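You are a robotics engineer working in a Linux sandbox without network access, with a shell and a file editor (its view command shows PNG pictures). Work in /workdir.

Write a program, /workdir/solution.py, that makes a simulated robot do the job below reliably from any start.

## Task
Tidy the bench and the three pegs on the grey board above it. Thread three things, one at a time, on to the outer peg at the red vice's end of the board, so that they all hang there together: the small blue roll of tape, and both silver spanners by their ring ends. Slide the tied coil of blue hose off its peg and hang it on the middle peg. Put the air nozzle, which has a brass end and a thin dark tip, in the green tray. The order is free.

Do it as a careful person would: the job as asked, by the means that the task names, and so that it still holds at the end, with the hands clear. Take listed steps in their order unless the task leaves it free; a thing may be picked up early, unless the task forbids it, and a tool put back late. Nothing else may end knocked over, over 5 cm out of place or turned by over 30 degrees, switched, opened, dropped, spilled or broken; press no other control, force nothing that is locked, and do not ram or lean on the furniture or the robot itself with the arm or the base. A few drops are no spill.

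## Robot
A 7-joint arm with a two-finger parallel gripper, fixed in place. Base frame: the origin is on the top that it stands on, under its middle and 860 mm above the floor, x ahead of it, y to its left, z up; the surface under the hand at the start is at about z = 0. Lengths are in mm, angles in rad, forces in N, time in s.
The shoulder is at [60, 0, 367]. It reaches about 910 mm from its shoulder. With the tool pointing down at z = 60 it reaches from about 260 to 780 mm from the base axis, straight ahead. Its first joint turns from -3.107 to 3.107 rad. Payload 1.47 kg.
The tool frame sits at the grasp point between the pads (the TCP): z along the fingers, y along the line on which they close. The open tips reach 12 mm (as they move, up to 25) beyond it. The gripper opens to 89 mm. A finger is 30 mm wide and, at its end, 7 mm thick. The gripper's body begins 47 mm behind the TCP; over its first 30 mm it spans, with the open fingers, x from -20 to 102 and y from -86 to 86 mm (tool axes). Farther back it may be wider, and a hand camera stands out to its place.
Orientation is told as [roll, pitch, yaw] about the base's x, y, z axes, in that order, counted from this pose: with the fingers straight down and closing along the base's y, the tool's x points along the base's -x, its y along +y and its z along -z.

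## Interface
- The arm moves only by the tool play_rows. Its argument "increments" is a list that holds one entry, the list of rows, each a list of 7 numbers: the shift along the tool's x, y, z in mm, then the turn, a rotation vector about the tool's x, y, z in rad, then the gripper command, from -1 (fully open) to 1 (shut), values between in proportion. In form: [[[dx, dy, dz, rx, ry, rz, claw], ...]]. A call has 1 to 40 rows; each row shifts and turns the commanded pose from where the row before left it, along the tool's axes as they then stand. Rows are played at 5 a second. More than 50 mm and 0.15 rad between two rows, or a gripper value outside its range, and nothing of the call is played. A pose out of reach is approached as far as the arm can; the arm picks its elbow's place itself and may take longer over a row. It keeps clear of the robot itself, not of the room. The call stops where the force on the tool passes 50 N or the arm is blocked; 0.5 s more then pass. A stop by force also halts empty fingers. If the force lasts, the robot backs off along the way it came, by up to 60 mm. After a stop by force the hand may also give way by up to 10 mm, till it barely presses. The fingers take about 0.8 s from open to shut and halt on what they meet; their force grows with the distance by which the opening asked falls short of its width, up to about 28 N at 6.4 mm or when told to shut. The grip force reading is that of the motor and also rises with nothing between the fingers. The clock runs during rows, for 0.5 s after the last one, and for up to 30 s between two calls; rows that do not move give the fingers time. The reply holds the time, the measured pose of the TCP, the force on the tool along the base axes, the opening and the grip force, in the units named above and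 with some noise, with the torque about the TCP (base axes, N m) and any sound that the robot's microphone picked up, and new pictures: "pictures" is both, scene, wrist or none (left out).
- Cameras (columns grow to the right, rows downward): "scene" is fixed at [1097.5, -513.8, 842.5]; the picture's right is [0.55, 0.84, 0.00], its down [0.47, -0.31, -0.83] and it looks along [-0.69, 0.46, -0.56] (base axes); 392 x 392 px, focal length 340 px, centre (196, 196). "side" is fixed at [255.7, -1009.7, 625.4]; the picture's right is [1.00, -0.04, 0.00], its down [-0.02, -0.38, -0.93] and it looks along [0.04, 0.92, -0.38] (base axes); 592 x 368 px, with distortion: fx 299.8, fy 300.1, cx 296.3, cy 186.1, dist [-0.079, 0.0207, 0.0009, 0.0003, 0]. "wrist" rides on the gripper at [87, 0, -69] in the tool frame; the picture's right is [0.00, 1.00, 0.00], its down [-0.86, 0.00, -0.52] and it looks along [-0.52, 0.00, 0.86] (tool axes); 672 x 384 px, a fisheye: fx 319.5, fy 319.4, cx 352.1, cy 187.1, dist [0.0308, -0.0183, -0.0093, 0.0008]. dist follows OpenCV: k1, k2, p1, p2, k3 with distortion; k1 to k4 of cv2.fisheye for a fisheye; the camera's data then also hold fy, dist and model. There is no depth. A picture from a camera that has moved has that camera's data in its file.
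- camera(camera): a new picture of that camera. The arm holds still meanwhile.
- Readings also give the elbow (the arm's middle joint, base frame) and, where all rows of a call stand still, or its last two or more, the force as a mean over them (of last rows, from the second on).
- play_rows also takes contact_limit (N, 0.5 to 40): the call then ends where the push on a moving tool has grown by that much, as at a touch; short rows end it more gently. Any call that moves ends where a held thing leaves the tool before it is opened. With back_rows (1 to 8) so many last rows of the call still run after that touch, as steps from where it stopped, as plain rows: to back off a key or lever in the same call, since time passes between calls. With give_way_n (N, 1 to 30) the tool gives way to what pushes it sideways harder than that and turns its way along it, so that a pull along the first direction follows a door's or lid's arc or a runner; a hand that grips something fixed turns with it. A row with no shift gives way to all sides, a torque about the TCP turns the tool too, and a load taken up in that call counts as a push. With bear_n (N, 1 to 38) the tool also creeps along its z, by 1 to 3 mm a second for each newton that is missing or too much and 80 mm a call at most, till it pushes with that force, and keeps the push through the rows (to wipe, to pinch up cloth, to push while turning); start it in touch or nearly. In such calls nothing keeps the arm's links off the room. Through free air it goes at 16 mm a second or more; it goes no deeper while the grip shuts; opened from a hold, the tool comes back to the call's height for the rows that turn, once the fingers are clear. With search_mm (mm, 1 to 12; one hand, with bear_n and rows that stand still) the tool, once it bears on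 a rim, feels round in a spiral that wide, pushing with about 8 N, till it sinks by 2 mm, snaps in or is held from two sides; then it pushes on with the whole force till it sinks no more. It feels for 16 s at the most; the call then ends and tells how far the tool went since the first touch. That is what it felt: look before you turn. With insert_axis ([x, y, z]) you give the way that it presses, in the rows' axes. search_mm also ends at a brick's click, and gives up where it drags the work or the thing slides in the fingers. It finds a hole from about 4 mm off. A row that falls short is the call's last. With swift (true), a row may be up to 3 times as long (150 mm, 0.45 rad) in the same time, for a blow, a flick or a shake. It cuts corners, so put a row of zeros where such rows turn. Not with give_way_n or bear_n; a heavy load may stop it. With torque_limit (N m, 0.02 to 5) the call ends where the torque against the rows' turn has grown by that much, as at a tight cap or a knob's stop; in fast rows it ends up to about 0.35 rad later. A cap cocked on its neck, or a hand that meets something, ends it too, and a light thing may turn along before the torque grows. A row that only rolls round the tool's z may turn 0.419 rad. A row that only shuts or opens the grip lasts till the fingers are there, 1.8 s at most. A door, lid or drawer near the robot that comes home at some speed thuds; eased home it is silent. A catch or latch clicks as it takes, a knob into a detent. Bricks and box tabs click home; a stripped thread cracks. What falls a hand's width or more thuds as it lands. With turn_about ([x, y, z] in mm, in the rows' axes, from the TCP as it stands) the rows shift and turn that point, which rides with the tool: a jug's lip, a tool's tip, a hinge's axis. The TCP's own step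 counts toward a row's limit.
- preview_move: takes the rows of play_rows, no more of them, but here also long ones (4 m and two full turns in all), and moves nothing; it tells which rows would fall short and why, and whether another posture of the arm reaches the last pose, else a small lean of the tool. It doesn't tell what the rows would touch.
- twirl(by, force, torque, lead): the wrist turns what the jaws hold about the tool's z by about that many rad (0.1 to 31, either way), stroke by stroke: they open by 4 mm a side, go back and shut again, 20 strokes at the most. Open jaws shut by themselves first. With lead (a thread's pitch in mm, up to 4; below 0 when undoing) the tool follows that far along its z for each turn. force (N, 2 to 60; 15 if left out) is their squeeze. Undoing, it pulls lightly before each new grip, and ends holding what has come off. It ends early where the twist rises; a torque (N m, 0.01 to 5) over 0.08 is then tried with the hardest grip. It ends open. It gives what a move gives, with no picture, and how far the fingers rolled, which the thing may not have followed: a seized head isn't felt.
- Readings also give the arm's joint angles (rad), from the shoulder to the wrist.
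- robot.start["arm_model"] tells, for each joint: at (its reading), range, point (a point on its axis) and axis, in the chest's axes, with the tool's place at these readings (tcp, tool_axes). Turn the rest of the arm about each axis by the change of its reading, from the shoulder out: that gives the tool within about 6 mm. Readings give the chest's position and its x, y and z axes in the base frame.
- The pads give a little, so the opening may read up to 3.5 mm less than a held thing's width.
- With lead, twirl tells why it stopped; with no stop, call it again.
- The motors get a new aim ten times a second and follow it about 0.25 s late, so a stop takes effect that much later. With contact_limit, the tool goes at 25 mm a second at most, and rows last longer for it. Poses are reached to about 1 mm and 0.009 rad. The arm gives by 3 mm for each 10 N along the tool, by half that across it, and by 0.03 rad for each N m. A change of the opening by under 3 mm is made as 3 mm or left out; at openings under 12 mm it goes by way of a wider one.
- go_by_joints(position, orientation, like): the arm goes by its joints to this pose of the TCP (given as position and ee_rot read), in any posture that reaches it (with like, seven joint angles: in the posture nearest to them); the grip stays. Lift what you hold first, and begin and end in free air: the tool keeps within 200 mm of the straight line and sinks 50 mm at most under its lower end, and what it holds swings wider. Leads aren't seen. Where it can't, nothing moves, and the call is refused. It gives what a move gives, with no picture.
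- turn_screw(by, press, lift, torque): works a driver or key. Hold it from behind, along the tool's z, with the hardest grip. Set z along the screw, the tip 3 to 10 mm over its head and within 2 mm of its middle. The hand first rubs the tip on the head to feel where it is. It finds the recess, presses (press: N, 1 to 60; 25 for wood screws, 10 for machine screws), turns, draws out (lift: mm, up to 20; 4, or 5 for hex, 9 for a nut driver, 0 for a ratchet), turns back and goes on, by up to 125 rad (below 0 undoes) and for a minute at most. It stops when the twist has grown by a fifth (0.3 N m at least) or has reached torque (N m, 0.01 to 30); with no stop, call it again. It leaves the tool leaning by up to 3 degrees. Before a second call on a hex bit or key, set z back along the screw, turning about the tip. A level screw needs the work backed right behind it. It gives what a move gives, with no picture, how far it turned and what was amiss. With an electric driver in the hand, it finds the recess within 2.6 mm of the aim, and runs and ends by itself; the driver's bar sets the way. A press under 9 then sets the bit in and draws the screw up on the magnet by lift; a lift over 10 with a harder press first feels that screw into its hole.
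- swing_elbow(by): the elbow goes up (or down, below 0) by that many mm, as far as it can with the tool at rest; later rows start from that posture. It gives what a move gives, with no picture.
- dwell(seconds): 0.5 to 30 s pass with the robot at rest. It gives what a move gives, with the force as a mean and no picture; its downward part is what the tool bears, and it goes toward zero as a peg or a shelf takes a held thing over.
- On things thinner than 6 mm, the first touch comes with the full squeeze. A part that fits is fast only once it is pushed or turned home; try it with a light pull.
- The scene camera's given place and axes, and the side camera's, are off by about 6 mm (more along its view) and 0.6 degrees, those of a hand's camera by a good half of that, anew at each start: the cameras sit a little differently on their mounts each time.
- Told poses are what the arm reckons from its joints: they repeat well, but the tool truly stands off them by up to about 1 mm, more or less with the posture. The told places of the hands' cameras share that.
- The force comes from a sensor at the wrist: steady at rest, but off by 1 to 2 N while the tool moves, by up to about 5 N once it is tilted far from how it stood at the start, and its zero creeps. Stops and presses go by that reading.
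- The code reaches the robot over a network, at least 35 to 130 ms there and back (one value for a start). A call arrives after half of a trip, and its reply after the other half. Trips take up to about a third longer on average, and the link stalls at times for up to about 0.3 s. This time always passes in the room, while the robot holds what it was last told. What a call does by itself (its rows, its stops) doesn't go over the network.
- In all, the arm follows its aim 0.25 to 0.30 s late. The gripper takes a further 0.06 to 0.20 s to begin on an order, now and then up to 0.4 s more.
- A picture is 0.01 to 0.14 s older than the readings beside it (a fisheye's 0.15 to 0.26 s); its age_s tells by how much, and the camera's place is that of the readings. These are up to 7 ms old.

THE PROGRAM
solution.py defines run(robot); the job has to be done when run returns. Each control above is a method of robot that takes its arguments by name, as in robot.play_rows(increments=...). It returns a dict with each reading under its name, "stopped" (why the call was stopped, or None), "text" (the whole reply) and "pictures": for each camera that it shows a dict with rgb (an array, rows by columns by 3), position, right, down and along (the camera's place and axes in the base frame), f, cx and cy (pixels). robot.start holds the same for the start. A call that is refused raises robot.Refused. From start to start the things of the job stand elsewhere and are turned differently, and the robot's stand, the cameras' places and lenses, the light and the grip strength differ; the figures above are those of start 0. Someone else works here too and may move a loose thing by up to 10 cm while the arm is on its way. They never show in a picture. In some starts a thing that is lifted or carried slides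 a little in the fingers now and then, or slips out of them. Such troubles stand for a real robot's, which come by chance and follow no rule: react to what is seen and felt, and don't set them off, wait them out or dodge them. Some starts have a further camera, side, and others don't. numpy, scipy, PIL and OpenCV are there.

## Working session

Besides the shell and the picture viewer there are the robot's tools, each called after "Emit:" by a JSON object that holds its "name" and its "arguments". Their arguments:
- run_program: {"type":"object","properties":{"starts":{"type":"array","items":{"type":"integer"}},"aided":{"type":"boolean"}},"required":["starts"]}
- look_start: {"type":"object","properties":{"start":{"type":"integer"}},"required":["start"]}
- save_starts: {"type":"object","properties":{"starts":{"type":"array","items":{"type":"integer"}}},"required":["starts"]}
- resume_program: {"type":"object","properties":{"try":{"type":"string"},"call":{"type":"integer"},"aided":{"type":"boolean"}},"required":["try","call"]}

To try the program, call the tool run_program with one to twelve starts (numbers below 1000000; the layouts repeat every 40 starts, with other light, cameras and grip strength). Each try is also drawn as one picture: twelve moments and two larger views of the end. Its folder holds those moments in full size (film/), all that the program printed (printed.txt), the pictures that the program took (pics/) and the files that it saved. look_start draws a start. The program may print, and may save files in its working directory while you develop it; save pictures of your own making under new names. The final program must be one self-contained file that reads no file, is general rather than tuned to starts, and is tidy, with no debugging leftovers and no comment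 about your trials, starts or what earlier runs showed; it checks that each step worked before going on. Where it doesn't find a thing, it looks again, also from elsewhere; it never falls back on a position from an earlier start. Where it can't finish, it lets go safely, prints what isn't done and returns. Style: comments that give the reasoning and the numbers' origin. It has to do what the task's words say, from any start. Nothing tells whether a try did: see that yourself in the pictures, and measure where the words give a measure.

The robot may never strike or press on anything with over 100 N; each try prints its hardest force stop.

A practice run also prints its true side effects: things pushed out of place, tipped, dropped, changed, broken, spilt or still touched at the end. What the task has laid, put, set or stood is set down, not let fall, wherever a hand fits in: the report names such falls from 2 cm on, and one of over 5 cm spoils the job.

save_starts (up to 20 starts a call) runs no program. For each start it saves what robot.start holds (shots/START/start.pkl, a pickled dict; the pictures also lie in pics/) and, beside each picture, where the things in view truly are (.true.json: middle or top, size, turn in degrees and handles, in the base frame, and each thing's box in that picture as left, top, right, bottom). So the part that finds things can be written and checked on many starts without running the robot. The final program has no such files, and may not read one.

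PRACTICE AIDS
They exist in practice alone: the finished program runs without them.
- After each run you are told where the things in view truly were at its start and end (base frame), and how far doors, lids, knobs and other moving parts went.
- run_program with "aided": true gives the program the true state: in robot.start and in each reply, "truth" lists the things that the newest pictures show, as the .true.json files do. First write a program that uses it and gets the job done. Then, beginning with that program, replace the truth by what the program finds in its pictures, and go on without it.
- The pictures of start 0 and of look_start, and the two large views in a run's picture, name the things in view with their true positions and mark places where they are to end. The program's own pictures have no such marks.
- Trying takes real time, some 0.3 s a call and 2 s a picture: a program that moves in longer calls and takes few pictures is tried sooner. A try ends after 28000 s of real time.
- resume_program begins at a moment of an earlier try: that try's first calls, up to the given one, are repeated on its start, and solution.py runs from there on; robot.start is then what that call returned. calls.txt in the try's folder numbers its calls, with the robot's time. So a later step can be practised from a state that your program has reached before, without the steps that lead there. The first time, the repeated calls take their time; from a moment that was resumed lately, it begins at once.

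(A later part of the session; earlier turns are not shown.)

```bash
cd /workdir; cat src/60_bench.py
```

```text
# ------------------------------------------------------------- finding the things on the bench

BENCH_HUE = (0.155, 0.08)  # the greenness and blueness of the bench's mat
RING_X = 74.4              # from a spanner's middle to the middle of its ring
RING_RADII = (7.3, 10.5)
TAPE_RADII = (16.0, 20.0, 31.0)  # its bore, its card core, its outside


def material(view, name):
    """How much each pixel looks like that material, from 0 to 1; the limits lie between the things' hues."""
    green, blue = view.green - BENCH_HUE[0], view.blue - BENCH_HUE[1]
    if name.startswith("not "):
        return 1 - material(view, name[4:])
    if name == "backdrop":  # bright things bleed their hue a pixel into the bench
        return cv2.dilate(material(view, "green"), np.ones((3, 3)))
    if name == "bare":
        return material(view, "green") * ramp(green, 0.14, 0.08)
    return {"green": lambda: ramp(green, -0.09, -0.04) * ramp(np.abs(blue), 0.25, 0.12),
            "tray": lambda: ramp(green, 0.04, 0.12) * ramp(np.abs(blue), 0.35, 0.2),
            "grey": lambda: ramp(green, -0.04, -0.11) * ramp(np.abs(blue + 0.1), 0.4, 0.25),
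            "blue": lambda: ramp(blue, 0.2, 0.4),
            "brass": lambda: ramp(blue, -0.25, -0.5) * ramp(green, -0.45, -0.3),
            "red": lambda: ramp(green, -0.45, -0.6) * ramp(blue, -0.5, -0.8)}[name]()


def bar(x, y, start, end, half_width):
    """The distance from a bar along x, below zero inside it; the outlines below are such distances."""
    return np.maximum(np.maximum(start - x, x - end), np.abs(y) - half_width)


def annulus(x, y, inner, outer):
    return np.abs(np.hypot(x, y) - (inner + outer) / 2) - (outer - inner) / 2


def spanner_outline(x, y):
    head = np.maximum(np.hypot(x + 73.5, y) - 14.5, -bar(x, y, -100, -70, 6.5))
    return np.minimum.reduce([annulus(x - RING_X, y, *RING_RADII), head, bar(x, y, -66, 66, 6.3 - x / 55)])


def tape_outline(x, y):
    return np.hypot(x, y) - TAPE_RADII[2]


def nozzle_outline(x, y):
    return np.minimum.reduce([bar(x, y, 38, 50, 8), bar(x, y, -27, 40, 6), bar(x, y, -51, 0, 2)])


def tray_outline(x, y):
    return bar(x, y, -55, 55, 50)


def round_about(outline, near, far, side=0):
    """A band along an outline; with a side, only on its left (1) or right (-1)."""
    return lambda x, y: np.maximum.reduce([near - outline(x, y), outline(x, y) - far, -side * y - 9 * (side == 0)])


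class Shape:
    """A kind of thing as it lies: x runs along it, toward a spanner's ring or the nozzle's brass end.

    Each part is (material, outline, heights); it looks the same again after a turn by period.
    """

    def __init__(self, name, outline, radius, thickness, period, parts):
        self.name, self.outline, self.radius, self.thickness = name, outline, radius, thickness
        self.period, self.parts = period, parts

    def spheres(self):
        """Spheres that cover it, in its own frame."""
        size = max(self.thickness / 2, 7)
        x, y = np.mgrid[-self.radius:self.radius + 1:size, -2 * size:2.1 * size:size].reshape(2, -1)
        return np.array([(u, v, self.thickness / 2, size) for u, v in zip(x, y) if self.outline(u, v) < 0])


SPANNER = Shape("spanner", spanner_outline, 98, 9, 2 * np.pi, [
    ("grey", lambda x, y: spanner_outline(x, y) + 20 * (np.abs(x) > 58), [6]),
    ("grey", lambda x, y: spanner_outline(x, y) + 20 * (np.abs(x) < 45), [6]),
    ("backdrop", round_about(spanner_outline, 1.5, 8, 1), [6]),
    ("backdrop", round_about(spanner_outline, 1.5, 8, -1), [6])])
TAPE = Shape("tape", tape_outline, 48, 19, 0, [
    ("blue", lambda x, y: annulus(x, y, *TAPE_RADII[1:]), [19]),
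    ("not blue", lambda x, y: annulus(x, y, 10, TAPE_RADII[1]), [19]),
    ("not blue", round_about(tape_outline, 3, 12), [0, 19])])
NOZZLE = Shape("nozzle", nozzle_outline, 62, 16, 2 * np.pi, [
    ("brass", lambda x, y: bar(x, y, 13, 50, 6), [9]), ("grey", lambda x, y: bar(x, y, -27, 11, 3), [8]),
    ("backdrop", round_about(nozzle_outline, 2, 9), [8])])
TRAY = Shape("tray", tray_outline, 86, 30, np.pi, [
    ("tray", round_about(tray_outline, -12, 0), [2, 30]), ("not tray", round_about(tray_outline, 0, 10), [2, 30])])


def lying(position, yaw):
    """The frame of a thing that lies on the bench."""
    return np.array([position[0], position[1], 0.0]), turn(UP * yaw)


def placed(frame, points):
    return frame[0] + np.asarray(points) @ frame[1].T


def in_sight(view, points):
    """1 where the points are in the picture and hidden neither by the hand nor by the robot's plate."""
    seen = view.sample(view.shows(), points)
    for z in PLATE[:, 2]:
        share = (z - points[..., 2:]) / (view.position[2] - points[..., 2:] + 1e-6)
        xy = (points + (view.position - points) * share)[..., :2]
        seen[(xy > PLATE[0, :2]).all(-1) & (xy < PLATE[1, :2]).all(-1) & (np.abs(share[..., 0] - 0.5) < 0.5)] = 0
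    return seen


def shape_scores(view, shape, frame, reach, pitch, angles):
    """How well the shape fits, by angle, y and x about that frame: the product of its parts' fits."""
    half = int(shape.radius / pitch)
    steps = np.arange(-half - int(reach / pitch), half + int(reach / pitch) + 1) * pitch
    grid = frame[0] + steps[:, None, None] * frame[1][:, 1] + steps[:, None] * frame[1][:, 0]
    x, y = np.meshgrid(*[np.arange(-half, half + 1) * pitch] * 2)
    scores = 1
    for name, outline, heights in shape.parts:
        planes = np.array([grid + z * frame[1][:, 2] for z in heights])
        seen, image = in_sight(view, planes).min(0), view.sample(material(view, name), planes)
        # A tall thing stands only where it shows both at its foot and at its top.
        image = seen * (image.max(0) if name.startswith("not ") else image.min(0))
        fits = []
        for cos, sin in zip(np.cos(angles), np.sin(angles)):
            mask = ramp(outline(x * cos + y * sin, y * cos - x * sin), pitch / 2, -pitch / 2)
            match, shown = (cv2.matchTemplate(i, mask / mask.sum(), cv2.TM_CCORR) for i in (image, seen))
            fits.append((match + 0.1 * (1 - shown)) / (shown + 0.2 * (1 - shown)))  # a hidden part counts half
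        scores = scores * np.array(fits)
    return scores


def refine(view, shape, frame, reach=10):
    """The shape's score and frame, found within that reach and 8 degrees of the given one."""
    angles = np.arange(-8, 9, 2) * DEG if shape.period else np.zeros(1)
    scores = shape_scores(view, shape, frame, reach, 1.0, angles)
    _, (k, _) = peak(scores.max((1, 2))[None])
    score, place = peak(scores[int(round(k))])
    angle = np.interp(k, np.arange(len(angles)), angles)
    return score, (frame[0] + frame[1][:, :2] @ (place - reach), frame[1] @ turn(UP * angle))


def find_lying(view, shape, near=None, reach=520):
    """The things of that shape on the bench as (score, frame), best first."""
    origin = lying(view.position if near is None else near, 0)
    angles = np.arange(0, shape.period + 1e-3, 6 * DEG)
    scores = shape_scores(view, shape, origin, reach, 3.0, angles)
    best, found = scores.max(0), []
    places = np.argwhere((best > 0.25) & (best == ndimage.maximum_filter(best, 21)))
    for row, column in sorted(places, key=lambda place: -best[tuple(place)])[:4]:
        position = origin[0][:2] + 3.0 * (np.array([column, row]) - len(best) // 2)
        angle = angles[scores[:, row, column].argmax()]
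        fits = [refine(view, shape, lying(position, angle + half)) for half in (0, np.pi)[:1 + (shape is SPANNER)]]
        # A bright ring swells in the picture and may pass for the open end, unless that is in sight as well.
        found.append(max(fits, key=lambda f: f[0] + 0.09 * in_sight(view, placed(f[1], [[RING_X, 0, 6]]))[0]))
    return sorted([f for f in found if f[0] > 0.3], key=lambda f: -f[0])


def overlap(shape, frame, point):
    """Whether a thing seen at that point would have to be the one that lies in that frame."""
    x, y, _ = (point - frame[0]) @ frame[1]
    return np.hypot(x, y) < 28 or shape.outline(x, y) < 10


def displacement(shape, was, now):
    """The least move, in the base frame, that brings a lying thing from one frame to the other."""
    angle = bearing(now[1][:, 0]) - bearing(was[1][:, 0])
    angle = (angle + shape.period / 2) % shape.period - shape.period / 2 if shape.period else 0.0
    return now[0] - turn(UP * angle) @ was[0], turn(UP * angle)


def fit_ring(view, held):
    """The frame of a held spanner in the tool's, from the edges of its ring; and a score of up to 1.

    Between the pads it can slide along itself and pivot; the small shift aside takes up the camera's error.
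    """
    image = cv2.GaussianBlur(np.log(view.rgb + 12), (0, 0), 0.8)
    angles = np.arange(0, 360, 7.5) * DEG
    radial = np.array([heading(a) for a in angles])
    camera = compose(invert(compose(view.pose, held)), (view.position, view.axes))[0] - [RING_X, 0, 0]
    facing, free, top = radial @ camera > 9, np.cos(angles) > -0.75, UP * SPANNER.thickness
    # The rim of the hole, its far rim where the wall inside shows, and the outline but for the shank.
    normals = np.vstack([radial, radial[radial @ camera < -9], radial[free]])
    edges = np.vstack([RING_RADII[0] * radial + top, RING_RADII[0] * radial[radial @ camera < -9],
                       (RING_RADII[1] * radial + top * ~facing[:, None])[free]]) + [RING_X, 0, 0]
    pinch, best = np.array([0, 0, tip_reach(12) - 3]), np.zeros(3)
    for spans, steps in (((16, 4, 12), (0.8, 0.8, 4)), ((2.4, 0.8, 4), (0.2, 0.2, 1))):
        slides, asides, pivots = (b + np.arange(-span, span + 0.01, step) for b, span, step in zip(best, spans, steps))
        shifts = np.array([[slide, aside, 0] for slide in slides for aside in asides])
        results = []
        for pivot in pivots:
            spin = turn([0, pivot * DEG, 0])
            frame = compose((pinch - spin @ pinch, spin), held)
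            origin, axes = compose(view.pose, frame)
            outer, inner = (view.sample(image, origin + (shifts[:, None] + edges + side * normals) @ axes.T)
                            for side in (0.45, -0.45))
            scores = np.tanh(np.linalg.norm(outer - inner, axis=-1) / 0.3).mean(1) - 0.003 * abs(pivot)
            k = np.argmax(scores)
            results.append((scores[k], [*shifts[k, :2], pivot], compose(frame, (shifts[k], np.eye(3)))))
        score, best, frame = max(results, key=lambda result: result[0])
    return score, frame


def spanners_hanging(view, bend, into):
    """How many spanners hang on a peg, in a view from some 40 degrees aside.

    They mirror the room, so only their sharp upright edges tell: those of one span up to 14 mm, of two 19 or more.
    """
    middle = bend + into * ROD_LENGTH / 2
    steps, drops = np.arange(-42.0, 42, 0.5), np.arange(58.0, 112, 1.5)  # below where the tape ends
    points = middle + steps[:, None] * unit(np.cross(middle - view.position, UP)) - drops[:, None, None] * UP
    image = ndimage.uniform_filter1d(view.sample(cv2.GaussianBlur(np.log(view.rgb + 12), (0, 0), 0.7), points), 5, 0)
    shown = view.sample(view.shows(), points)[:, 3:]
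    sharp = (np.linalg.norm(image[:, 3:] - image[:, :-3], axis=-1) * shown).sum(0) > 0.14 * np.maximum(shown.sum(0), 12)
    return 0 if not sharp.any() else 1 if np.ptp(steps[3:][sharp]) < 16.5 else 2


def tape_hanging(view, bend, into):
    """1 if the tape's blue face shows on a peg, else 0; spanners before it hide up to half of it."""
    middle = bend - UP * (TAPE_RADII[0] - ROD_RADIUS)
    face = circle(middle, np.mean(TAPE_RADII[1:]), np.cross(into, UP), UP)
    points = face + np.arange(-10.0, ROD_LENGTH, 3)[:, None, None] * into
    return int(view.sample(material(view, "blue"), points).mean(1).max() > 0.35)


class Bench:
    """What may stand on the bench: the space through which no view has yet shown bare mat."""

    CELL, LAYER, REACH = 8.0, 15.0, 960.0

    def __init__(self):
        steps, heights = np.arange(-self.REACH, self.REACH, self.CELL), np.arange(3.0, TRANSIT_Z + 60, self.LAYER)
        self.points = np.stack(np.meshgrid(steps, steps, heights, indexing="ij"), -1)
        self.ground = self.points[:, :, 0]
        self.solid = self.points[..., 2] < TRANSIT_Z - 10
        self.bare = np.zeros(self.ground.shape[:2], bool)  # as the newest view of each place showed it
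        self.vice = (5000.0, None)  # the largest red patch so far: its area in square mm, and its middle

    def add(self, view):
        patches = ndimage.label(view.sample(material(view, "red"), self.points[:, :, 3]) > 0.5)[0]
        largest = patches == 1 + np.argmax(np.bincount(patches.ravel(), minlength=2)[1:])
        if largest.sum() * self.CELL ** 2 > self.vice[0]:
            self.vice = (largest.sum() * self.CELL ** 2, self.ground[largest].mean(0))
        bare = material(view, "bare") * view.shows()
        if bare.max() > 0.8:  # the gauge's column has the mat's hue, but is darker
            bare = cv2.erode(bare * (view.light > np.median(view.light[bare > 0.8]) - 0.4), np.ones((3, 3)))
        points = self.points[self.solid]
        pixels = np.round(view.project(points)).astype(int)
        inside = ((pixels >= 0) & (pixels < bare.shape[::-1])).all(1) & (points[:, 2] < view.position[2])
        self.solid[self.solid] = ~inside | (bare[tuple((pixels * inside[:, None]).T[::-1])] < 0.8)
        seen = in_sight(view, self.ground) > 0.9
        self.bare[seen] = view.sample(material(view, "bare"), self.ground)[seen] > 0.6

    def top(self):
        """The cells of the bench's top: the hull of the largest bare patch, as the floor has green specks."""
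        patches = ndimage.label(ndimage.binary_opening(~self.solid[:, :, 0], np.ones((5, 5))))[0]
        cells = np.argwhere(patches == 1 + np.argmax(np.bincount(patches.ravel(), minlength=2)[1:]))
        top = np.zeros(patches.shape, np.uint8)
        if len(cells):
            cv2.fillConvexPoly(top, cv2.convexHull(cells[:, ::-1].astype(np.int32)), 1)
        return ndimage.binary_erosion(top, iterations=3)

    def on_top(self, points):
        cells = np.round((points - self.points[0, 0, 0])[:, :2] / self.CELL).astype(int)
        return self.top()[tuple(np.clip(cells, 0, len(self.bare) - 1).T)]

    def under_plate(self):
        xy = self.ground[..., :2]
        return ((xy > PLATE[0, :2] - 25) & (xy < PLATE[1, :2] + 25)).all(-1)

    def clutter(self, known):
        """A function that gives the gaps of spheres to all that may stand there.

        Known things are (shape, frame, the height to which it counts).
        """
        solid = self.solid & (self.top() & self.solid[:, :, 0] & ~self.under_plate())[..., None]
        for shape, frame, height in known:
            near = shape.outline(*np.moveaxis((self.ground - frame[0]) @ frame[1][:, :2], -1, 0)) < 14
            solid[near] &= self.points[0, 0, :, 2] < height
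        # Space that was only ever seen against the floor floats; real things rise from the top.
        solid = ndimage.binary_propagation(solid & (self.points[..., 2] < self.LAYER), np.ones((3, 3, 3)), solid)
        solid = np.flip(np.logical_or.accumulate(np.flip(solid, 2), 2), 2)
        size = np.array([self.CELL, self.CELL, self.LAYER])
        solid[0, 0, 0] = True  # the distances need something to be counted from
        distance = ndimage.distance_transform_edt(~solid, size) - ndimage.distance_transform_edt(solid, size)
        return lambda centres, radii: ndimage.map_coordinates(
            distance, np.moveaxis((centres - self.points[0, 0, 0]) / size, -1, 0), order=1, mode="nearest") - radii

    def free_places(self, radius):
        """Points of the bench with that much bare mat all round, or the roomiest that there are."""
        room = ndimage.distance_transform_edt(self.bare & self.top() & ~self.under_plate(), self.CELL)[::4, ::4]
        return self.ground[::4, ::4][room >= min(radius, 0.8 * room.max())]
```

```bash
cd /workdir; cat src/70_grips.py
```

```text
# ------------------------------------------------------- ways to grip, to put down and to hang

TOOL_DOWN = np.diag([1.0, -1.0, -1.0])  # the tool's axes in the frame of a thing that it grips from above
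WIDTHS = {SPANNER: (7, 17), NOZZLE: (7, 20), TAPE: (54, 66)}  # the opening reads so on a good grip
DETOUR = 3.0  # the cost of having to shift a thing before it can be gripped for good


class Way:
    """A straight-line path of the tool, what it costs, and the shape of the hand on it."""

    def __init__(self, cost, path, hand, **notes):
        self.cost, self.path, self.hand = cost, path, hand
        self.postures, self.crowded = [], 0
        vars(self).update(notes)

    def spheres(self):
        poses = self.path[:1] + through(self.path, 60, 1.0)
        return np.array([placed(pose, self.hand[:, :3]) for pose in poses]), self.hand[:, 3]


def crowding(clutter, centres, radii):
    """What it costs to bring spheres that near to the clutter: nothing from 15 mm on, steeply more about touching."""
    gap = clutter(centres, radii).min(initial=15) if clutter else 15
    return float(np.interp(gap, [-100, -5, 5, 15], [25, 8, 1.5, 0]))


def carried(shape, held):
    """The spheres of a thing whose frame in the tool's is held."""
    spheres = shape.spheres()
    return np.column_stack([placed(held, spheres[:, :3]), spheres[:, 3]])


def held_as(shape, along, lean, flipped):
    """The frame, in the tool's, of a thing gripped that far along it by fingertips 1 mm above the bench.

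    A lean above zero points the fingers toward the camera's side, and one corner of them comes lowest.
    """
    axes = turn(UP * np.pi * flipped) @ TOOL_DOWN @ turn([0, lean, 0])
    tip = tip_reach(np.mean(WIDTHS[shape]))
    pinch = axes @ [-np.clip(lean / (30 * DEG), -1, 1) * 12, 0, tip]
    lowest = min((axes @ [x, 0, tip])[2] for x in (-15, 15))
    return invert((np.array([along - pinch[0], 0, 1 - lowest]), axes))


def grips(shape):
    """Ways to hold a thing, as (cost, its frame in the tool's, whether it can be hung or laid so)."""
    # A spanner is hung with its ring on the camera's side, far enough from the fingers to be seen
    # whole. The nozzle's brass end is the better one to see.
    alongs = {SPANNER: (20, 35, 5, -15, -45), NOZZLE: (0, 22, -17), TAPE: (0,)}[shape]
    for (k, along), lean, flipped in itertools.product(enumerate(alongs), (0, 15, -15, 30, -30, 45, 57), (0, 1)):
        if not (flipped and shape is TAPE):
            fit = shape is not SPANNER or (not flipped and along > 0 and lean >= -15)
            yield 0.4 * k + abs(lean) / 20 + 0.7 * flipped, held_as(shape, along, lean * DEG, flipped), fit


def approaches(pose, back, hand, board):
    """Paths down to a pose on the bench, with their costs; back is the way that the fingers leave it."""
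    # At the top the camera has to see what lies below, so the fingers lean a little toward its side.
    axes = pose[1] @ turn([0, max(0, 8 * DEG - np.arcsin(pose[1][2, 0])), 0])
    height = TRANSIT_Z + 25 - (hand[:, :3] @ axes[2] - hand[:, 3]).min()

    def above(low):
        return np.array([*low[0][:2], height]), axes

    near = moved(pose, 70 * back)
    yield 0.0, [above(near), near, pose]
    if board and board.gaps(above(near)[0], False) < 160:  # the hand comes in under the pegs
        yield 0.3, [moved(above(near), -100 * board.into), near, pose]
    if np.linalg.norm(pose[0][:2]) < 330:  # a thing that reaches under the plate is first drawn out
        out = 70 * unit((pose[0] - np.clip(pose[0], PLATE[0], PLATE[1])) * [1, 1, 0] + 1e-3 * pose[0] * [1, 1, 0])
        low = moved(pose, 26 * back)  # so that the fingertips pass over it on the way in
        for cost, wide in ((0.6, 1), (0.9, 2.2)):  # the wider way keeps the hand from the shoulder
            yield cost, [above(moved(near, wide * out)), moved(near, out), moved(low, out), low, pose]


def ways_to_grip(shape, frame, board):
    """The ways to grip a lying thing.

    The nozzle turns to pads that meet it askew; the flat spanner only to upright ones, as others ride over it.
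    """
    skews = np.arange(0, 360, 20) if shape is TAPE else np.array([0, 20, -20])
    for (cost, held, fit), skew in itertools.product(grips(shape), skews * DEG):
        askew, grip = 0 if shape is TAPE else abs(skew), invert(held)
        if shape is SPANNER and askew and grip[1][2, 2] > -0.999:
            continue
        opening = min(WIDTHS[shape][1] / np.cos(askew) + 30 * np.tan(askew) + 16, OPEN - 4)
        pinch = np.array([(grip[0] + grip[1][:, 2] * tip_reach(10))[0] * (askew > 0), 0, 0])  # it turns about this
        pose = compose(frame, compose((pinch - turn(UP * skew) @ pinch, turn(UP * skew)), grip))
        hand = np.vstack([hand_spheres(opening), carried(shape, held)])
        for extra, path in approaches(pose, -pose[1][:, 2], hand, board):
            yield Way(cost + extra + askew / (10 * DEG) + DETOUR * (not fit), path, hand,
                      held=held, fit=fit, opening=opening)


def ways_to_rake(shape, frame, board):
    """The ways to set the open fingers down behind a long thing and to draw it, broadside on, along the bench.

    Leaning like a hoe, they reach under the robot's plate and under the board, where no grip has room.
    """
    opening, hand = 50, hand_spheres(50)
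    for side, skew, along, lean in itertools.product((90, -90), (0, 25, -25), (0, 0.3, -0.3), (0, 30, 45, 55, -30)):
        out = frame[1] @ heading((side + skew) * DEG)
        axes = tool_axes(-UP, out if lean < 0 else -out) @ turn([0, lean * DEG, 0])
        corner = axes @ [15 if lean < 0 else -15, 0, tip_reach(opening)]  # the lowest one, which goes first
        behind = 14 + shape.thickness * np.tan(abs(lean) * DEG) + 36 * np.tan(abs(skew) * DEG)
        pose = (placed(frame, [along * shape.radius, 0, 0]) - behind * out - corner, axes)
        for extra, path in approaches(pose, -axes[:, 2], hand, board):
            yield Way(DETOUR + 1.5 + extra + abs(skew) / 25 + 3 * abs(along) + abs(lean) / 40,
                      path + [moved(pose, (behind + 70) * out)], hand, held=None, fit=False, opening=opening)


def ways_to_put(shape, held, frames, board):
    """The ways to bring a held thing straight down to one of these (cost, frame)."""
    opening = WIDTHS[shape][1] + 8
    hand = np.vstack([hand_spheres(opening), carried(shape, held)])
    for cost, frame in frames:
        for extra, path in approaches(compose(frame, invert(held)), UP, hand, board):
            yield Way(cost + extra, path, hand, frame=frame, held=held, opening=opening)


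def places_in_tray(tray):
    """The nozzle is as long as the tray is wide, so it goes along a diagonal; being round, it may be rolled."""
    for diagonal, aside, roll, pitch in itertools.product((42, 138, 222, 318), (0, 6, -6),
                                                          (0, 15, -15, 30, -30, 42, -42), (0, 9, -9)):
        axes = tray[1] @ turn(UP * (diagonal + aside) * DEG) @ turn([0, pitch * DEG, 0]) @ turn([roll * DEG, 0, 0])
        middle = tray[0] + UP * (11 + 50 * np.sin(abs(pitch) * DEG))  # the floor is 3 thick, the nozzle's radius 8
        yield abs(aside) / 10 + abs(roll) / 15 + abs(pitch) / 5, (middle - 8 * axes[:, 2], axes)


def tray_gaps(tray, centres):
    """Distances to the tray's walls."""
    x, y, z = np.moveaxis((centres - tray[0]) @ tray[1], -1, 0)
    return np.hypot(np.maximum(np.abs(tray_outline(x, y) + 1.5) - 1.5, 0), np.maximum(z - TRAY.thickness, 0))


def hole_in(shape, held):
    """The frame of a held thing's hole: x points up when it hangs, z back out of the board."""
    return compose(held, (np.array([RING_X if shape is SPANNER else 0, 0, shape.thickness / 2]), np.eye(3)))


def threading(hole, bend, into, depth, roll=0.0):
    """The tool's poses that lead a hole along a peg's axis, from before the board to that far behind the bend.

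    The hole is square to the rod, nearly so to the tip, and halfway between at the bend.
    """
    tip, level = tip_direction(into), tool_axes(-into, UP) @ turn(UP * roll)
    across = np.cross(UP, into)
    # From the first station the camera sees the hole against the plain board above the peg.
    stations = [(bend - 75 * into + 80 * UP, 0), (bend + (TIP_LENGTH + 16) * tip, 30),
                (bend + (TIP_LENGTH - 5) * tip, 30), (bend + 0.5 * UP, 18), (bend + 8 * into, 5),
                (bend + depth * into, 0)]
    return [compose((point, turn(across * pitch * DEG) @ level), invert(hole)) for point, pitch in stations]
```

```bash
cd /workdir; sed -n 1,330p src/80_job.py
```

```text
# ------------------------------------------------------------------------------------ the job

SURE = {SPANNER: 0.55, TAPE: 0.68, NOZZLE: 0.63, TRAY: 0.55}  # look-alikes score about 0.1 less at the most
SURE_OF_RING = 0.62
TO_HANG = {SPANNER: 2, TAPE: 1}


class Worker:
    """Knows the room, plans the arm's ways through it and backs out of those that fail."""

    def __init__(self, robot):
        self.arm = Arm(robot)
        self.eye = Eye(self.arm)
        self.board = None
        self.coil = None       # its centre and the level direction into the board
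        self.way = None        # the way that the tool is on, if it has left free air
        self.blocked = []      # the ends of ways that were given up

    def room(self, low=False, near=False):
        """The gaps of spheres to the room: low lets them down to the bench, near between the pegs."""
        def gaps(centres, radii):
            if self.board:
                ahead = self.board.gaps(centres, near)
            elif self.coil:
                ahead = (self.coil[0] - centres) @ self.coil[1] - 90
            else:  # nothing is known yet, so the arm stays about as close as it started
                ahead = 470 - np.linalg.norm(centres[..., :2], axis=-1)
            floor = np.where(radii > 15, 0, -99) if low else TRANSIT_Z  # fingers and loads may touch the bench
            bumps = [np.linalg.norm(centres - bump, axis=-1) - 20 for bump in self.arm.bumps]
            return np.minimum.reduce([ahead, centres[..., 2] - floor, *bumps]) - radii
        return gaps

    def visit(self, pose, near=False):
        """Goes to a pose in free air; False if it cannot be reached."""
        room, self.way = self.room(near=near), None
        return self.arm.travel(self.arm.postures([pose], room), room)

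    def choose(self, ways, room, clutter=None, surcharge=lambda way: 0, enough=5):
        """The best few of the ways that the arm can go, best first; nearness to clutter only costs.

        The surcharge takes long to work out, so only the most promising ways are asked for it.
        """
        def tried(end):
            return sum(6 for position, axes in self.blocked if np.linalg.norm(position - end[0]) < 30
                       and np.linalg.norm(turn_between(axes, end[1])) < 25 * DEG)

        queue, bare = [], len(hand_spheres(OPEN))
        for way in ways:
            centres, radii = way.spheres()
            if min(room(centres, radii).min(), clear_of_stand(centres, radii).min()) > 0:
                # Fingers, hand and load count by themselves, or a close neighbour of the thing would hide all else.
                part = np.where(np.arange(len(radii)) < bare, radii > 8, 2)
                fingers, way.crowded, load = (crowding(clutter, centres[:, part == k], radii[part == k])
                                              for k in range(3))
                cost = way.cost + way.crowded + 0.6 * fingers + 0.3 * load + tried(way.path[-1])
                heapq.heappush(queue, (cost, len(queue), way))
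        good = []
        while queue and len(good) < enough:
            cost, number, way = heapq.heappop(queue)
            extra = surcharge(way)
            if extra:
                heapq.heappush(queue, (cost + extra, number, way))
                continue
            way.postures = self.arm.postures(way.path, room, way.hand, seeds=40)
            if way.postures:
                centres, radii = self.arm.model.spheres(way.postures[0][2], way.hand)
                links = slice(Kinematics.FOREARM.start, Kinematics.HAND)
                crowded = crowding(clutter, centres[:, links], radii[links])
                way.crowded = max(way.crowded, crowded)
                good.append((cost + way.postures[0][0] + crowded, way))
        return [way for _, way in sorted(good, key=lambda g: g[0])]

    def begin(self, ways, room):
        """Goes to the start of the first of these ways that can be come to, and gives that way."""
        self.way = None
        for way in ways:
            if self.arm.travel(self.arm.postures(way.path, room, way.hand, seeds=200) or way.postures, self.room()):
                self.way = way
                return way
        raise Failed("the arm has no way there")

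    def let_go(self, opening):
        self.arm.set_opening(opening)
        self.arm.load = NO_LOAD


class BoardWorker(Worker):
    """Finds the board and its pegs, and moves the coil."""

    def find_coil(self):
        self.coil = find_coil(self.eye.look())
        self.arm.set_opening(8)  # open fingers would stand in the way near the pegs
        axis = self.arm.model.shoulder * [1, 1, 0]
        first = bearing(self.arm.pose[0] - axis)
        for (height, pitch), aside in itertools.product(((680, 20), (560, 0)), (0, 65, -65, 130, -130, 180)):
            azimuth = first + aside * DEG
            place = axis + 270 * heading(azimuth) + height * UP
            if not self.coil and self.visit(camera_pose(place, azimuth, pitch * DEG)):
                self.coil = find_coil(self.eye.look())
        if not self.coil:
            raise Failed("the coil is not to be seen")

    def find_board(self):
        """The coil shows where the board is; the free pegs stand in a row with it."""
        self.find_coil()
        views = []
        for aside, back, up in ((0, 260, 200), (240, 230, 160), (-240, 230, 160), (120, 240, 100), (-120, 240, 100)):
            centre, into = self.coil
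            place = centre + aside * np.cross(into, UP) - back * into + up * UP
            if not self.visit(camera_pose(place, bearing(into), 12 * DEG)):
                continue
            views.append(self.eye.look())
            self.coil = refit_coil(views, centre, into, 25)[:2]
            pegs = pegs_beside([views[0], views[-1]], *self.coil)[:2] if len(views) > 1 else []
            if len(pegs) == 2 and np.linalg.norm(pegs[1] + self.coil[0] - 2 * pegs[0]) < 100:  # evenly spaced
                (middle, outer), into, _, _ = fit_pegs(views, pegs, self.coil[1], self.eye.mount)
                self.board = Board([2 * middle - outer, middle, outer], into)
                return self.measure_peg(2, views)
        raise Failed("the two free pegs are not to be seen")

    def measure_peg(self, index, views=()):
        """Looks at an outer peg from close by and from several sides, which also gives the camera's mount."""
        board, close = self.board, []
        self.arm.set_opening(8)
        for aside, up in ((-40, 20), (-40, 45), (0, 40), (40, 45), (40, 20), (-20, 25), (20, 25), (-55, 30), (55, 30)):
            azimuth = bearing(board.into) + aside * DEG
            place = board.bends[index] + 140 * (UP * np.sin(up * DEG) - heading(azimuth) * np.cos(up * DEG))
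            pose = camera_pose(place, azimuth - aside * DEG / 2, (up - 20) * DEG)
            if len(close) < 5 and self.visit(pose, near=True):
                close.append(self.eye.look())
        bends, into, mount, misses = fit_pegs([*views, *close], board.bends[[1, index]], board.into, None)
        if sum(miss < 1.5 for miss in misses[1]) < 3:
            raise Failed("the peg could not be measured")
        board.bends[[1, index]], self.eye.mount = bends, mount
        self.board = Board(board.bends, into)

    def look_at_coil(self):
        """Measures the coil from two sides; gives the peg that it hangs on, or None."""
        (centre, _), views, into = self.coil, [], self.board.into
        for aside, back in ((0, 190), (25, 190), (-25, 190), (45, 170), (-45, 170)):
            azimuth = bearing(into) + aside * DEG
            if len(views) < 2 and self.visit(camera_pose(centre - back * heading(azimuth) + 110 * UP, azimuth, 0)):
                views.append(self.eye.look())
        for bend in sorted(self.board.bends, key=lambda bend: np.linalg.norm(bend - centre)):
            guess = bend + into * ROD_LENGTH / 2 - UP * COIL_SAG
            *coil, quality = refit_coil(views, *refit_coil(views, guess, into, 30)[:2])
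            if quality > 0.7 and np.linalg.norm(coil[0] - guess) < ROD_LENGTH / 2 + 8:
                self.coil = tuple(coil)
                return int(np.argmin(np.linalg.norm(self.board.bends - bend, axis=1)))
        return None

    def ways_for_coil(self, hung):
        """Ways that grip the coil, lift it off its peg, and bring it round and down to that centre."""
        (centre, normal), into = self.coil, self.board.into
        # It hangs by the inside of its top turn; 28 mm higher, a peg's tip passes well inside it.
        lift = 28 * UP
        out, before = (c + lift - into * ((c - self.board.bends[1]) @ into + 55) for c in (centre, hung))
        stations = (centre - 110 * into, centre, centre + lift, out, before, hung + lift, hung, hung - 110 * into)
        # The bundle is gripped at a side, where the coil's weight cannot tip it, and just off the ties.
        for at, pitch, yaw in itertools.product((25, -25, 155, 205), (0, 20, -20, 40), (0, 20, -20)):
            radial = np.cross(normal, UP) * np.cos(at * DEG) + UP * np.sin(at * DEG)
            axes = tool_axes(normal, UP - radial * radial[2]) @ turn([yaw * DEG, 0, 0]) @ turn([0, -pitch * DEG, 0])
            path = [(station + COIL_RADIUS * radial - 10 * axes[:, 2], axes) for station in stations]
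            yield Way(abs(pitch) / 20 + abs(yaw) / 10, path, hand_spheres(44), opening=44, before=before)

    def back_off(self):
        """Makes the way out a straight one from the board, which leaves what hangs there alone."""
        depth = (self.arm.pose[0] - self.board.bends[1]) @ self.board.into
        self.way.path = [moved(self.arm.pose, -max(depth + 85, 20) * self.board.into), self.arm.pose]

    def move_coil(self):
        arm, room = self.arm, self.room(near=True)
        peg = self.look_at_coil()
        if peg == 1:
            return
        if peg is None:
            raise Failed("the coil is on no peg")
        hung = self.board.bends[1] + self.board.into * ROD_LENGTH / 2 - UP * COIL_SAG
        arm.set_opening(44)
        way = self.begin(self.choose(self.ways_for_coil(hung), room), room)
        try:
            arm.go(way.path[1:2], step=8, contact_limit=4)
            if not 3 < arm.set_opening(0) < 16:
                raise Failed("the fingers missed the coil")
            arm.go(way.path[2:5], step=6, contact_limit=5)
            self.hang_coil(way)
        except Failed:
            if arm.claw > 0.99 and arm.opening > 3:  # still held, so it goes back to where it hung
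                arm.retrace(way.path[1:7], step=6, contact_limit=8)
            raise
        finally:
            self.let_go(way.opening)
            self.back_off()
        arm.retrace(way.path, step=12)
        self.coil = (hung, self.board.into)
        if self.look_at_coil() != 1:
            raise Failed("the coil is not seen on the middle peg")

    def hang_coil(self, way):
        """From before the middle peg, brings the held coil over its tip and lowers it till it rests."""
        arm, slid = self.arm, np.zeros(3)
        for _ in range(3):
            now, _, quality = refit_coil([self.eye.look()], way.before + slid, self.coil[1], 25)
            slid = now - way.before if quality > 0.4 else slid
            path = [moved(pose, -slid) for pose in (way.path[4], way.path[5], moved(way.path[6], 8 * UP))]
            if not arm.follow(path, step=5, contact_limit=4):
                if arm.touch(-22 * UP, 1.2, 2) and arm.opening > 3:
                    return
            if arm.opening < 3:
                raise Failed("the coil has slipped out of the fingers")
            arm.retrace(way.path[4:5] + path, step=6)
        raise Failed("the coil did not come to rest on the middle peg")


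class BenchWorker(BoardWorker):
    """Finds the things on the bench, takes them up and puts them down."""

    def __init__(self, robot):
        super().__init__(robot)
        self.bench = Bench()
        self.seen = {shape: [] for shape in SURE}  # (score, frame) of what lies there, the next to take first
        self.shape = self.held = None              # what the hand holds, and its frame in the tool's
        self.lost_at = {}                          # where each kind of thing was last known to be
        self.studied = []                          # the places that have been looked at from all round
        self.nozzle_laid = False                   # whether the hand has set it down in the tray

    def forget(self, shape, frame):
        self.seen[shape] = [s for s in self.seen[shape] if not overlap(shape, frame, s[1][0])]

    def scan(self):
        """Looks, notes all that shows on the bench, and forgets what has left bare mat in its place."""
        if not self.shape and self.arm.claw > -1:
            self.arm.set_opening(OPEN)  # which takes the fingers out of the middle of the picture
        view = self.eye.look()
        self.bench.add(view)
        bare = material(view, "bare") * view.shows()
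        for shape in SURE:
            self.seen[shape] = [(score, frame) for score, frame in self.seen[shape]
                                if view.sample(bare, placed(frame, shape.spheres()[:, :3])).mean() < 0.85]
            for score, frame in find_lying(view, shape):
                rivals = [s for s, f in self.seen[shape] if overlap(shape, frame, f[0])]
                if score > max([SURE[shape]] + rivals):
                    self.forget(shape, frame)
                    self.seen[shape] = sorted(self.seen[shape] + [(score, frame)], key=lambda s: -s[0])

    def survey(self, enough, aside=0.0):
        """Looks over the bench, round the robot from the board on, till enough() says so."""
        axis = self.arm.model.shoulder * [1, 1, 0]
        first = bearing(self.board.into if self.board else self.arm.pose[0] - axis)
        sense = np.sign(np.cross(self.board.into, self.board.across)[2]) if self.board else 1
        for k, turned in enumerate((45, 90, 135, 0, -45, 180, -90, -135)):
            if k >= 3 and enough():
                break
            azimuth = first + sense * (turned * DEG + aside)
            # The camera looks 31 degrees back toward the robot; the fingers lean out to make up for it.
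            for radius, pitch in ((400, 80), (620, 60))[::-1 if k % 2 else 1]:
                places = (axis + (radius - nearer) * heading(azimuth) + 490 * UP for nearer in (0, 80, 160))
                if any(self.visit(camera_pose(place, azimuth, pitch * DEG)) for place in places):
                    self.scan()

    def look_round(self, point, enough):
        """Looks down at a place of the bench, from up to three sides, till enough() says so."""
        outward, looks = bearing(point - self.arm.model.shoulder), 0
        for back, aside in ((0, 0), (150, 0), (100, 170), (100, -170), (250, 100), (250, -100), (330, 0), (-150, 0)):
            place = point * [1, 1, 0] + turn(UP * outward) @ [-back, aside, 420]
            pitch = 70 * DEG - np.arctan2(back, 420)
            if any(self.visit(camera_pose(place, outward + yaw * DEG, pitch)) for yaw in (0, 50, -50)):
                self.scan()
                looks += 1
                if enough() or looks == 3:
                    break

    def locate(self, shape):
        """The frame of a thing of that shape; if none is known, it is looked for."""
        if not self.seen[shape] and shape in self.lost_at:
            self.look_round(self.lost_at[shape], lambda: self.seen[shape])
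        for aside in (0, 22 * DEG):
            if not self.seen[shape]:
                self.survey(lambda: self.seen[shape], aside)
        if not self.seen[shape]:
            raise Missing(f"no {shape.name} is to be seen on the bench")
        return self.seen[shape][0][1]

    def spot(self, view, shape, frame):
        """Finds a thing again, which may have been moved by 10 cm; notes and gives its frame now, or None."""
        self.bench.add(view)
        self.forget(shape, frame)
        self.lost_at[shape] = frame[0]
        found = [f for f in find_lying(view, shape, frame[0], 130) if f[0] > SURE[shape]]
        if not found:
            return None
        score, frame = min(found, key=lambda f: np.linalg.norm(f[1][0] - frame[0]))
        self.forget(shape, frame)
        self.seen[shape].insert(0, (score, frame))
        return frame

    def clutter(self, without=None):
        """The gaps of spheres to what stands on the bench; of the tray, only its walls count."""
        trays = [frame for _, frame in self.seen[TRAY]]
        gaps = self.bench.clutter([(shape, frame, 0 if frame is without or shape is TRAY else shape.thickness)
                                   for shape, seen in self.seen.items() for _, frame in seen])
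        return lambda centres, radii: np.minimum.reduce(
            [gaps(centres, radii)] + [tray_gaps(tray, centres) - radii for tray in trays])

    def aim(self, way, shape, frame, allowed, hidden):
        """Looks, and corrects a way to where its thing lies now; gives that frame, or None if it is far off.

        If more than that share of the thing is hidden, the picture cannot tell and the way stays.
        """
        view = self.eye.look()
        if 1 - in_sight(view, placed(frame, shape.spheres()[:, :3])).mean() > hidden:
            return frame
        now = self.spot(view, shape, frame)
        if now is None:
            return None
        change = displacement(shape, frame, now)
        if np.linalg.norm(now[0] - frame[0]) > allowed or abs(bearing(change[1][:, 0])) > 8 * DEG:
            return None
        way.path[1:] = [compose(change, pose) for pose in way.path[1:]]
        return now

    def come_to(self, shape, plan):
        """Goes down to just above a thing, on one of the ways that plan(its frame) gives with their room.

        Someone may move the thing meanwhile, so it is looked at from the top of the way and again from close by.
        """
        for _ in range(7):
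            frame = self.locate(shape)
            ways, room = plan(frame)
```

```bash
cd /workdir; sed -n 330,650p src/80_job.py
```

```text
            ways, room = plan(frame)
            if (not ways or ways[0].crowded > 1.5) and all(np.linalg.norm(p - frame[0]) > 100 for p in self.studied):
                self.studied.append(frame[0])  # more views cut the clutter down to its true size
                self.look_round(frame[0], lambda: False)
                continue
            way = self.begin(ways, room)
            frame = self.aim(way, shape, frame, 6, hidden=0.4)
            if frame:
                if not self.shape:
                    self.arm.set_opening(way.opening)
                self.arm.go(way.path[1:2], step=10, contact_limit=5)
                if self.aim(way, shape, frame, 9, hidden=0.6):
                    return way
                self.arm.go(way.path[:1], step=15)
                if not self.seen[shape]:
                    self.blocked.append(way.path[-1])
        raise Failed(f"the {shape.name} was never where it had been seen")

    def settle(self, path, sink=0.0):
        """Follows a path down till it touches, which is expected sink below its end; gives how much higher it was."""
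        arm = self.arm
        if not (arm.follow(path[:-1] + [moved(path[-1], (9 - sink) * UP)], step=6, contact_limit=4)
                or arm.touch(-30 * UP, 1.5, 2.5)):
            raise Failed("nothing was felt where the bench should be")
        return arm.pose[0][2] - path[-1][0][2] + sink

    def holds(self):
        return bool(self.shape) and WIDTHS[self.shape][0] < self.arm.opening < WIDTHS[self.shape][1]

    def let_go(self, opening):
        super().let_go(opening)
        self.shape = self.held = None

    def check_grip(self):
        """Looks how the held thing sits in the fingers now; True if the picture showed it."""
        view = self.eye.look()
        if not self.holds():
            raise Failed(f"the {self.shape.name} has slipped out of the fingers")
        if self.shape is SPANNER:
            score, held = fit_ring(view, self.held)
        else:
            score, frame = refine(view, self.shape, compose(view.pose, self.held), 16)
            held = compose(invert(view.pose), frame)
        sure = score > (SURE_OF_RING if self.shape is SPANNER else SURE[self.shape])
        if sure:
            self.held, self.arm.load = held, carried(self.shape, held)
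        return sure

    def awkwardness(self, place):
        """The arm is most at ease about 450 mm from its shoulder."""
        return abs(np.linalg.norm((place - self.arm.model.shoulder)[:2]) - 450) / 100

    def useful_rakes(self, shape, frame, clutter):
        """The ways to rake a thing that leave it on the bench, with the cost of where they take it."""
        spheres = shape.spheres()
        for way in ways_to_rake(shape, frame, self.board) if shape is not TAPE else ():
            draw = 75 * unit(way.path[-1][0] - way.path[-2][0])
            swept = np.array([placed(moved(frame, share * draw), spheres[:, :3]) for share in (0.3, 0.65, 1)])
            way.cost += 2 * (self.awkwardness(frame[0] + draw) - self.awkwardness(frame[0]))
            way.cost += crowding(clutter, swept, spheres[:, 3])
            if self.bench.on_top(swept[-1]).all():
                yield way

    def rake(self, shape, way):
        arm, draw = self.arm, way.path[-1][0] - way.path[-2][0]
        if self.settle(way.path[2:-1]) > 4:
            raise Failed(f"the fingers came down on something behind the {shape.name}")
        arm.follow([moved(arm.pose, 1.5 * UP)])
        if arm.touch(draw, 5, 6):
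            self.blocked.append(way.path[-1])
        arm.go([moved(arm.pose, 25 * UP - 5 * unit(draw)), *way.path[1::-1]], step=12, contact_limit=8)
        self.way, frame = None, self.seen[shape].pop(0)[1]
        self.look_round(frame[0] + draw, lambda: any(np.linalg.norm(f[0] - frame[0]) < 150 for _, f in self.seen[shape]))

    def grip(self, shape, way):
        arm = self.arm
        # The fingertips move forward as they close; open, they touch the bench that much lower.
        sink = 1 - (tip_reach(np.mean(WIDTHS[shape])) - tip_reach(way.opening)) * way.path[-1][1][2, 2]
        if self.settle(way.path[2:], sink) > 11:  # it may lie on a rag or in the tray
            raise Failed(f"the fingers came down on something beside the {shape.name}")
        arm.follow([moved(arm.pose, max(sink, 1) * UP)])
        if not WIDTHS[shape][0] < arm.shut() < WIDTHS[shape][1]:
            raise Failed(f"the fingers stand {arm.opening:.0f} mm apart, so they have not got the {shape.name}")
        self.seen[shape].pop(0)
        self.shape, self.held, arm.load = shape, way.held, carried(shape, way.held)
        arm.go(way.path[-2:0:-1], step=8, contact_limit=8)
        self.check_grip()
        arm.go(way.path[:1], step=15)

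    def set_down(self, way, leeway):
        """Lowers the held thing and lets it go, unless it meets something more than leeway too early."""
        if self.settle(way.path[2:]) > leeway:
            raise Failed(f"the {self.shape.name} met something before it was down")
        self.seen[self.shape].insert(0, (0.0, way.frame))
        self.let_go(way.opening)
        self.arm.go(way.path[-2::-1], step=15)

    def lay_aside(self):
        """Lays the held thing where there is room to grip it in any way."""
        shape, room = self.shape, self.room(low=True)
        frames = [(self.awkwardness(place), lying(place, yaw * DEG)) for yaw in range(0, 360, 45)
                  for place in sorted(self.bench.free_places(shape.radius + 15), key=self.awkwardness)[:32:2]]
        way = self.begin(self.choose(ways_to_put(shape, self.held, frames, self.board), room, self.clutter()), room)
        self.arm.go(way.path[1:2], step=10, contact_limit=5)
        self.set_down(way, 35)  # it may have pivoted in the fingers, so that one end hangs low

    def take(self, shape, usable):
        """Takes a thing up in a grip that usable(its frame in the tool's) accepts.

        Where it lies too awkwardly for that, it is first raked into the open, or gripped anyhow and laid there.
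        """
        room, verdicts = self.room(low=True), {}

        def surcharge(way):
            if way.fit:
                key = way.held[0].tobytes() + way.held[1].tobytes()
                if key not in verdicts:
                    verdicts[key] = usable(way.held)
                way.fit = verdicts[key]
                return 0 if way.fit else DETOUR
            return 0

        def plan(frame):
            self.arm.set_opening(OPEN)
            clutter = self.clutter(frame)
            ways = [*ways_to_grip(shape, frame, self.board), *self.useful_rakes(shape, frame, clutter)]
            return self.choose(ways, room, clutter, surcharge), room

        for _ in range(4):
            way = self.come_to(shape, plan)
            if way.held is None:
                self.rake(shape, way)
                continue
            self.grip(shape, way)
            if way.fit:
                return
            self.lay_aside()
        raise Failed(f"the {shape.name} cannot be gripped as it has to be")

    def ways_into_tray(self, tray, held, clutter=None, enough=1):
        def room(centres, radii):
            return np.minimum(self.room(low=True)(centres, radii), tray_gaps(tray, centres) - radii)

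        ways = ways_to_put(NOZZLE, held, places_in_tray(tray), self.board)
        return self.choose(ways, room, clutter, enough=enough), room

    def nozzle_in_tray(self):
        """Looks whether the nozzle lies in the tray, with both its ends inside the walls."""
        self.seen[NOZZLE] = []
        self.look_round(self.locate(TRAY)[0], lambda: self.seen[NOZZLE])
        tray = invert(self.locate(TRAY))
        ends = [placed(compose(tray, frame), [[-45, 0, 0], [45, 0, 0]]) for _, frame in self.seen[NOZZLE]]
        return any((tray_outline(end[:, 0], end[:, 1]) < 0).all() for end in ends)

    def tidy_nozzle(self):
        """One that has merely fallen into the tray is taken up and set down properly."""
        if self.nozzle_laid and self.nozzle_in_tray():
            return
        self.nozzle_laid, tray = False, self.locate(TRAY)
        self.take(NOZZLE, lambda held: bool(self.ways_into_tray(tray, held)[0]))
        way = self.come_to(TRAY, lambda tray: self.ways_into_tray(tray, self.held, self.clutter(), 5))
        self.check_grip()
        way.path[1:] = [compose(compose(pose, way.held), invert(self.held)) for pose in way.path[1:]]
        self.set_down(way, 12)  # on the tray's rim it would touch 27 mm early
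        self.nozzle_laid = True
        if not self.nozzle_in_tray():
            raise Failed("the nozzle is not seen in the tray")


class Job(BenchWorker):
    """Threads things on to the peg, and sees the whole job through."""

    def __init__(self, robot):
        super().__init__(robot)
        self.peg = None                       # the index of the peg at the vice's end
        self.hung = dict.fromkeys(TO_HANG, 0)
        self.counted = True                   # whether the peg has been looked at since the hand was there

    def choose_peg(self):
        if self.bench.vice[1] is None:
            self.survey(lambda: self.bench.vice[1] is not None, 22 * DEG)
        if self.bench.vice[1] is None:
            raise Missing("the red vice is not to be seen")
        peg = 2 if (self.bench.vice[1] - self.board.bends[1]) @ self.board.across > 0 else 0
        if peg == 0:  # the other one was measured when the board was found
            self.measure_peg(peg)
        self.peg = peg

    def ways_to_hang(self, shape, held, depth, enough=1):
        hand, bend = hand_spheres(WIDTHS[shape][1] + 10), self.board.bends[self.peg]
        ways = [Way(abs(roll) / 10, threading(hole_in(shape, held), bend, self.board.into, depth, roll * DEG), hand,
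                    roll=roll * DEG, opening=WIDTHS[shape][1] + 14)
                for roll in ((0, 12, -12) if shape is SPANNER else (0, 25, -25, 60, -60))]
        return self.choose(ways, self.room(near=True), enough=enough)

    def thread(self, depth):
        """Leads the held thing on to the peg and lowers it till it rests there."""
        arm, shape, bend, into = self.arm, self.shape, self.board.bends[self.peg], self.board.into
        way = self.begin(self.ways_to_hang(shape, self.held, depth, 3), self.room(near=True))
        play = (RING_RADII if shape is SPANNER else TAPE_RADII)[0] - ROD_RADIUS
        self.counted = False
        for _ in range(3):
            if not self.check_grip() and shape is SPANNER:
                raise Failed("the spanner's ring is not to be seen in the hand")
            hole = hole_in(shape, self.held)
            way.path[1:] = threading(hole, bend, into, depth, way.roll)[1:]
            arm.go(way.path[1:2], step=10, contact_limit=4)
            arm.follow(way.path[2:], step=2.5, angle=0.05, contact_limit=3)
            # Well past the bend, it may stop at what hangs there. It is round the rod if it cannot
            # sink by more than its play.
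            if self.holds() and (compose(arm.pose, hole)[0] - bend) @ into > 10:
                if arm.touch(-(play + 6) * UP, 1.0, 2) and self.holds():
                    return
            if not self.holds():
                self.back_off()
                raise Failed(f"the {shape.name} has slipped out of the fingers")
            arm.retrace(way.path, step=4, angle=0.06, contact_limit=12)
        raise Failed(f"the {shape.name} does not go on to the peg")

    def look_at_peg(self):
        """Counts what hangs on the peg; a count other than the expected one has to show twice."""
        bend, into, counts = self.board.bends[self.peg], self.board.into, []
        outer = np.sign(np.cross(into, UP) @ (bend - self.board.bends[1]))
        for aside in (42, -42, 34, -34):
            azimuth = bearing(into) + outer * aside * DEG
            place = bend + 30 * into - 210 * heading(azimuth)
            if any(self.visit(camera_pose(place, azimuth, pitch * DEG)) for pitch in (-8, 0)):
                view = self.eye.look()
                counts.append({SPANNER: spanners_hanging(view, bend, into), TAPE: tape_hanging(view, bend, into)})
                if counts[-1] == self.hung or counts[-1] in counts[:-1]:
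                    self.hung = counts[-1]
                    break
        for shape, wanted in TO_HANG.items():  # what still shows on the bench does not hang
            if self.hung[shape] + len(self.seen[shape]) > wanted:
                places, self.seen[shape] = [frame[0] for _, frame in self.seen[shape]], []
                for place in places:
                    self.look_round(place, lambda: True)
                plain = sum(score > SURE[shape] + 0.1 for score, _ in self.seen[shape])
                self.hung[shape] = min(self.hung[shape], max(wanted - plain, 0))
        self.counted = True

    def hang(self, shape, wanted):
        """Sees to it that so many things of that shape hang on the peg."""
        if self.peg is None:
            self.choose_peg()
        if not self.counted:
            self.look_at_peg()
        if self.hung[shape] >= wanted:
            return
        # Each thing goes 4 mm before the last; the first stays clear of the peg's flange, and the tape
        # goes no deeper than keeps the peg's tip out of the palm.
        back = ROD_LENGTH - 13 - sum(n * (other.thickness + 4) for other, n in self.hung.items())
        depth = min(back - shape.thickness / 2, 34 if shape is TAPE else ROD_LENGTH)
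        self.take(shape, lambda held: bool(self.ways_to_hang(shape, held, depth)))
        self.thread(depth)
        self.let_go(self.way.opening)
        self.hung[shape] += 1
        self.back_off()
        self.arm.retrace(self.way.path, step=10)
        self.look_at_peg()
        if self.hung[shape] < wanted:
            raise Failed(f"the {shape.name} is not seen on the peg")

    def recover(self):
        """After a failed step: backs out into free air, lays down what is held, looks for what has fallen."""
        arm, way = self.arm, self.way
        arm.rest()
        fallen, place = None if self.holds() else self.shape, arm.pose[0]
        if way and not fallen:
            self.blocked.append(way.path[-1])
        if not self.holds() and arm.claw > 0.99:
            self.let_go(way.opening if way else OPEN)
        if way:
            arm.retrace(way.path, step=8, contact_limit=15)
            self.way = None
        if self.holds():
            self.lay_aside()
        if fallen:
            known, self.lost_at[fallen] = len(self.seen[fallen]), place
            self.look_round(place, lambda: len(self.seen[fallen]) > known)

    def attempt(self, step, *arguments):
        """Tries a step, again after a failure; gives None, or why it could not be done."""
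        patience = 18
        while patience > 0:
            try:
                if self.way or self.shape:
                    self.recover()
                step(*arguments)
                self.way = None
                return None
            except Missing as failure:
                return str(failure)
            except (Failed, self.arm.robot.Refused) as failure:
                reason = str(failure)
                patience -= 1 if self.shape and not self.holds() else 3  # a slip is only bad luck
        return reason

    def work(self):
        """Does each step, then goes over them again, as each looks first whether it is done and still holds."""
        no_board = self.attempt(self.find_board)
        steps = {"the coil on the middle peg": (self.move_coil,), "the nozzle in the tray": (self.tidy_nozzle,),
                 "a spanner on the peg": (self.hang, SPANNER, 1), "both spanners on the peg": (self.hang, SPANNER, 2),
                 "the tape on the peg": (self.hang, TAPE, 1)}
        for _ in range(2):
            undone = {}
            for goal, (step, *arguments) in steps.items():
                if step == self.tidy_nozzle and not any(self.seen.values()):
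                    self.attempt(self.survey, lambda: len(self.seen[SPANNER]) > 1 and all(self.seen.values()))
                undone[goal] = step != self.tidy_nozzle and no_board or self.attempt(step, *arguments)
            self.counted = self.peg is None
        self.attempt(lambda: None)  # backs out and lays down, should the last step have failed
        for goal, reason in undone.items():
            if reason:
                print(f"Not done: {goal} ({reason})")


def run(robot):
    Job(robot).work()
```

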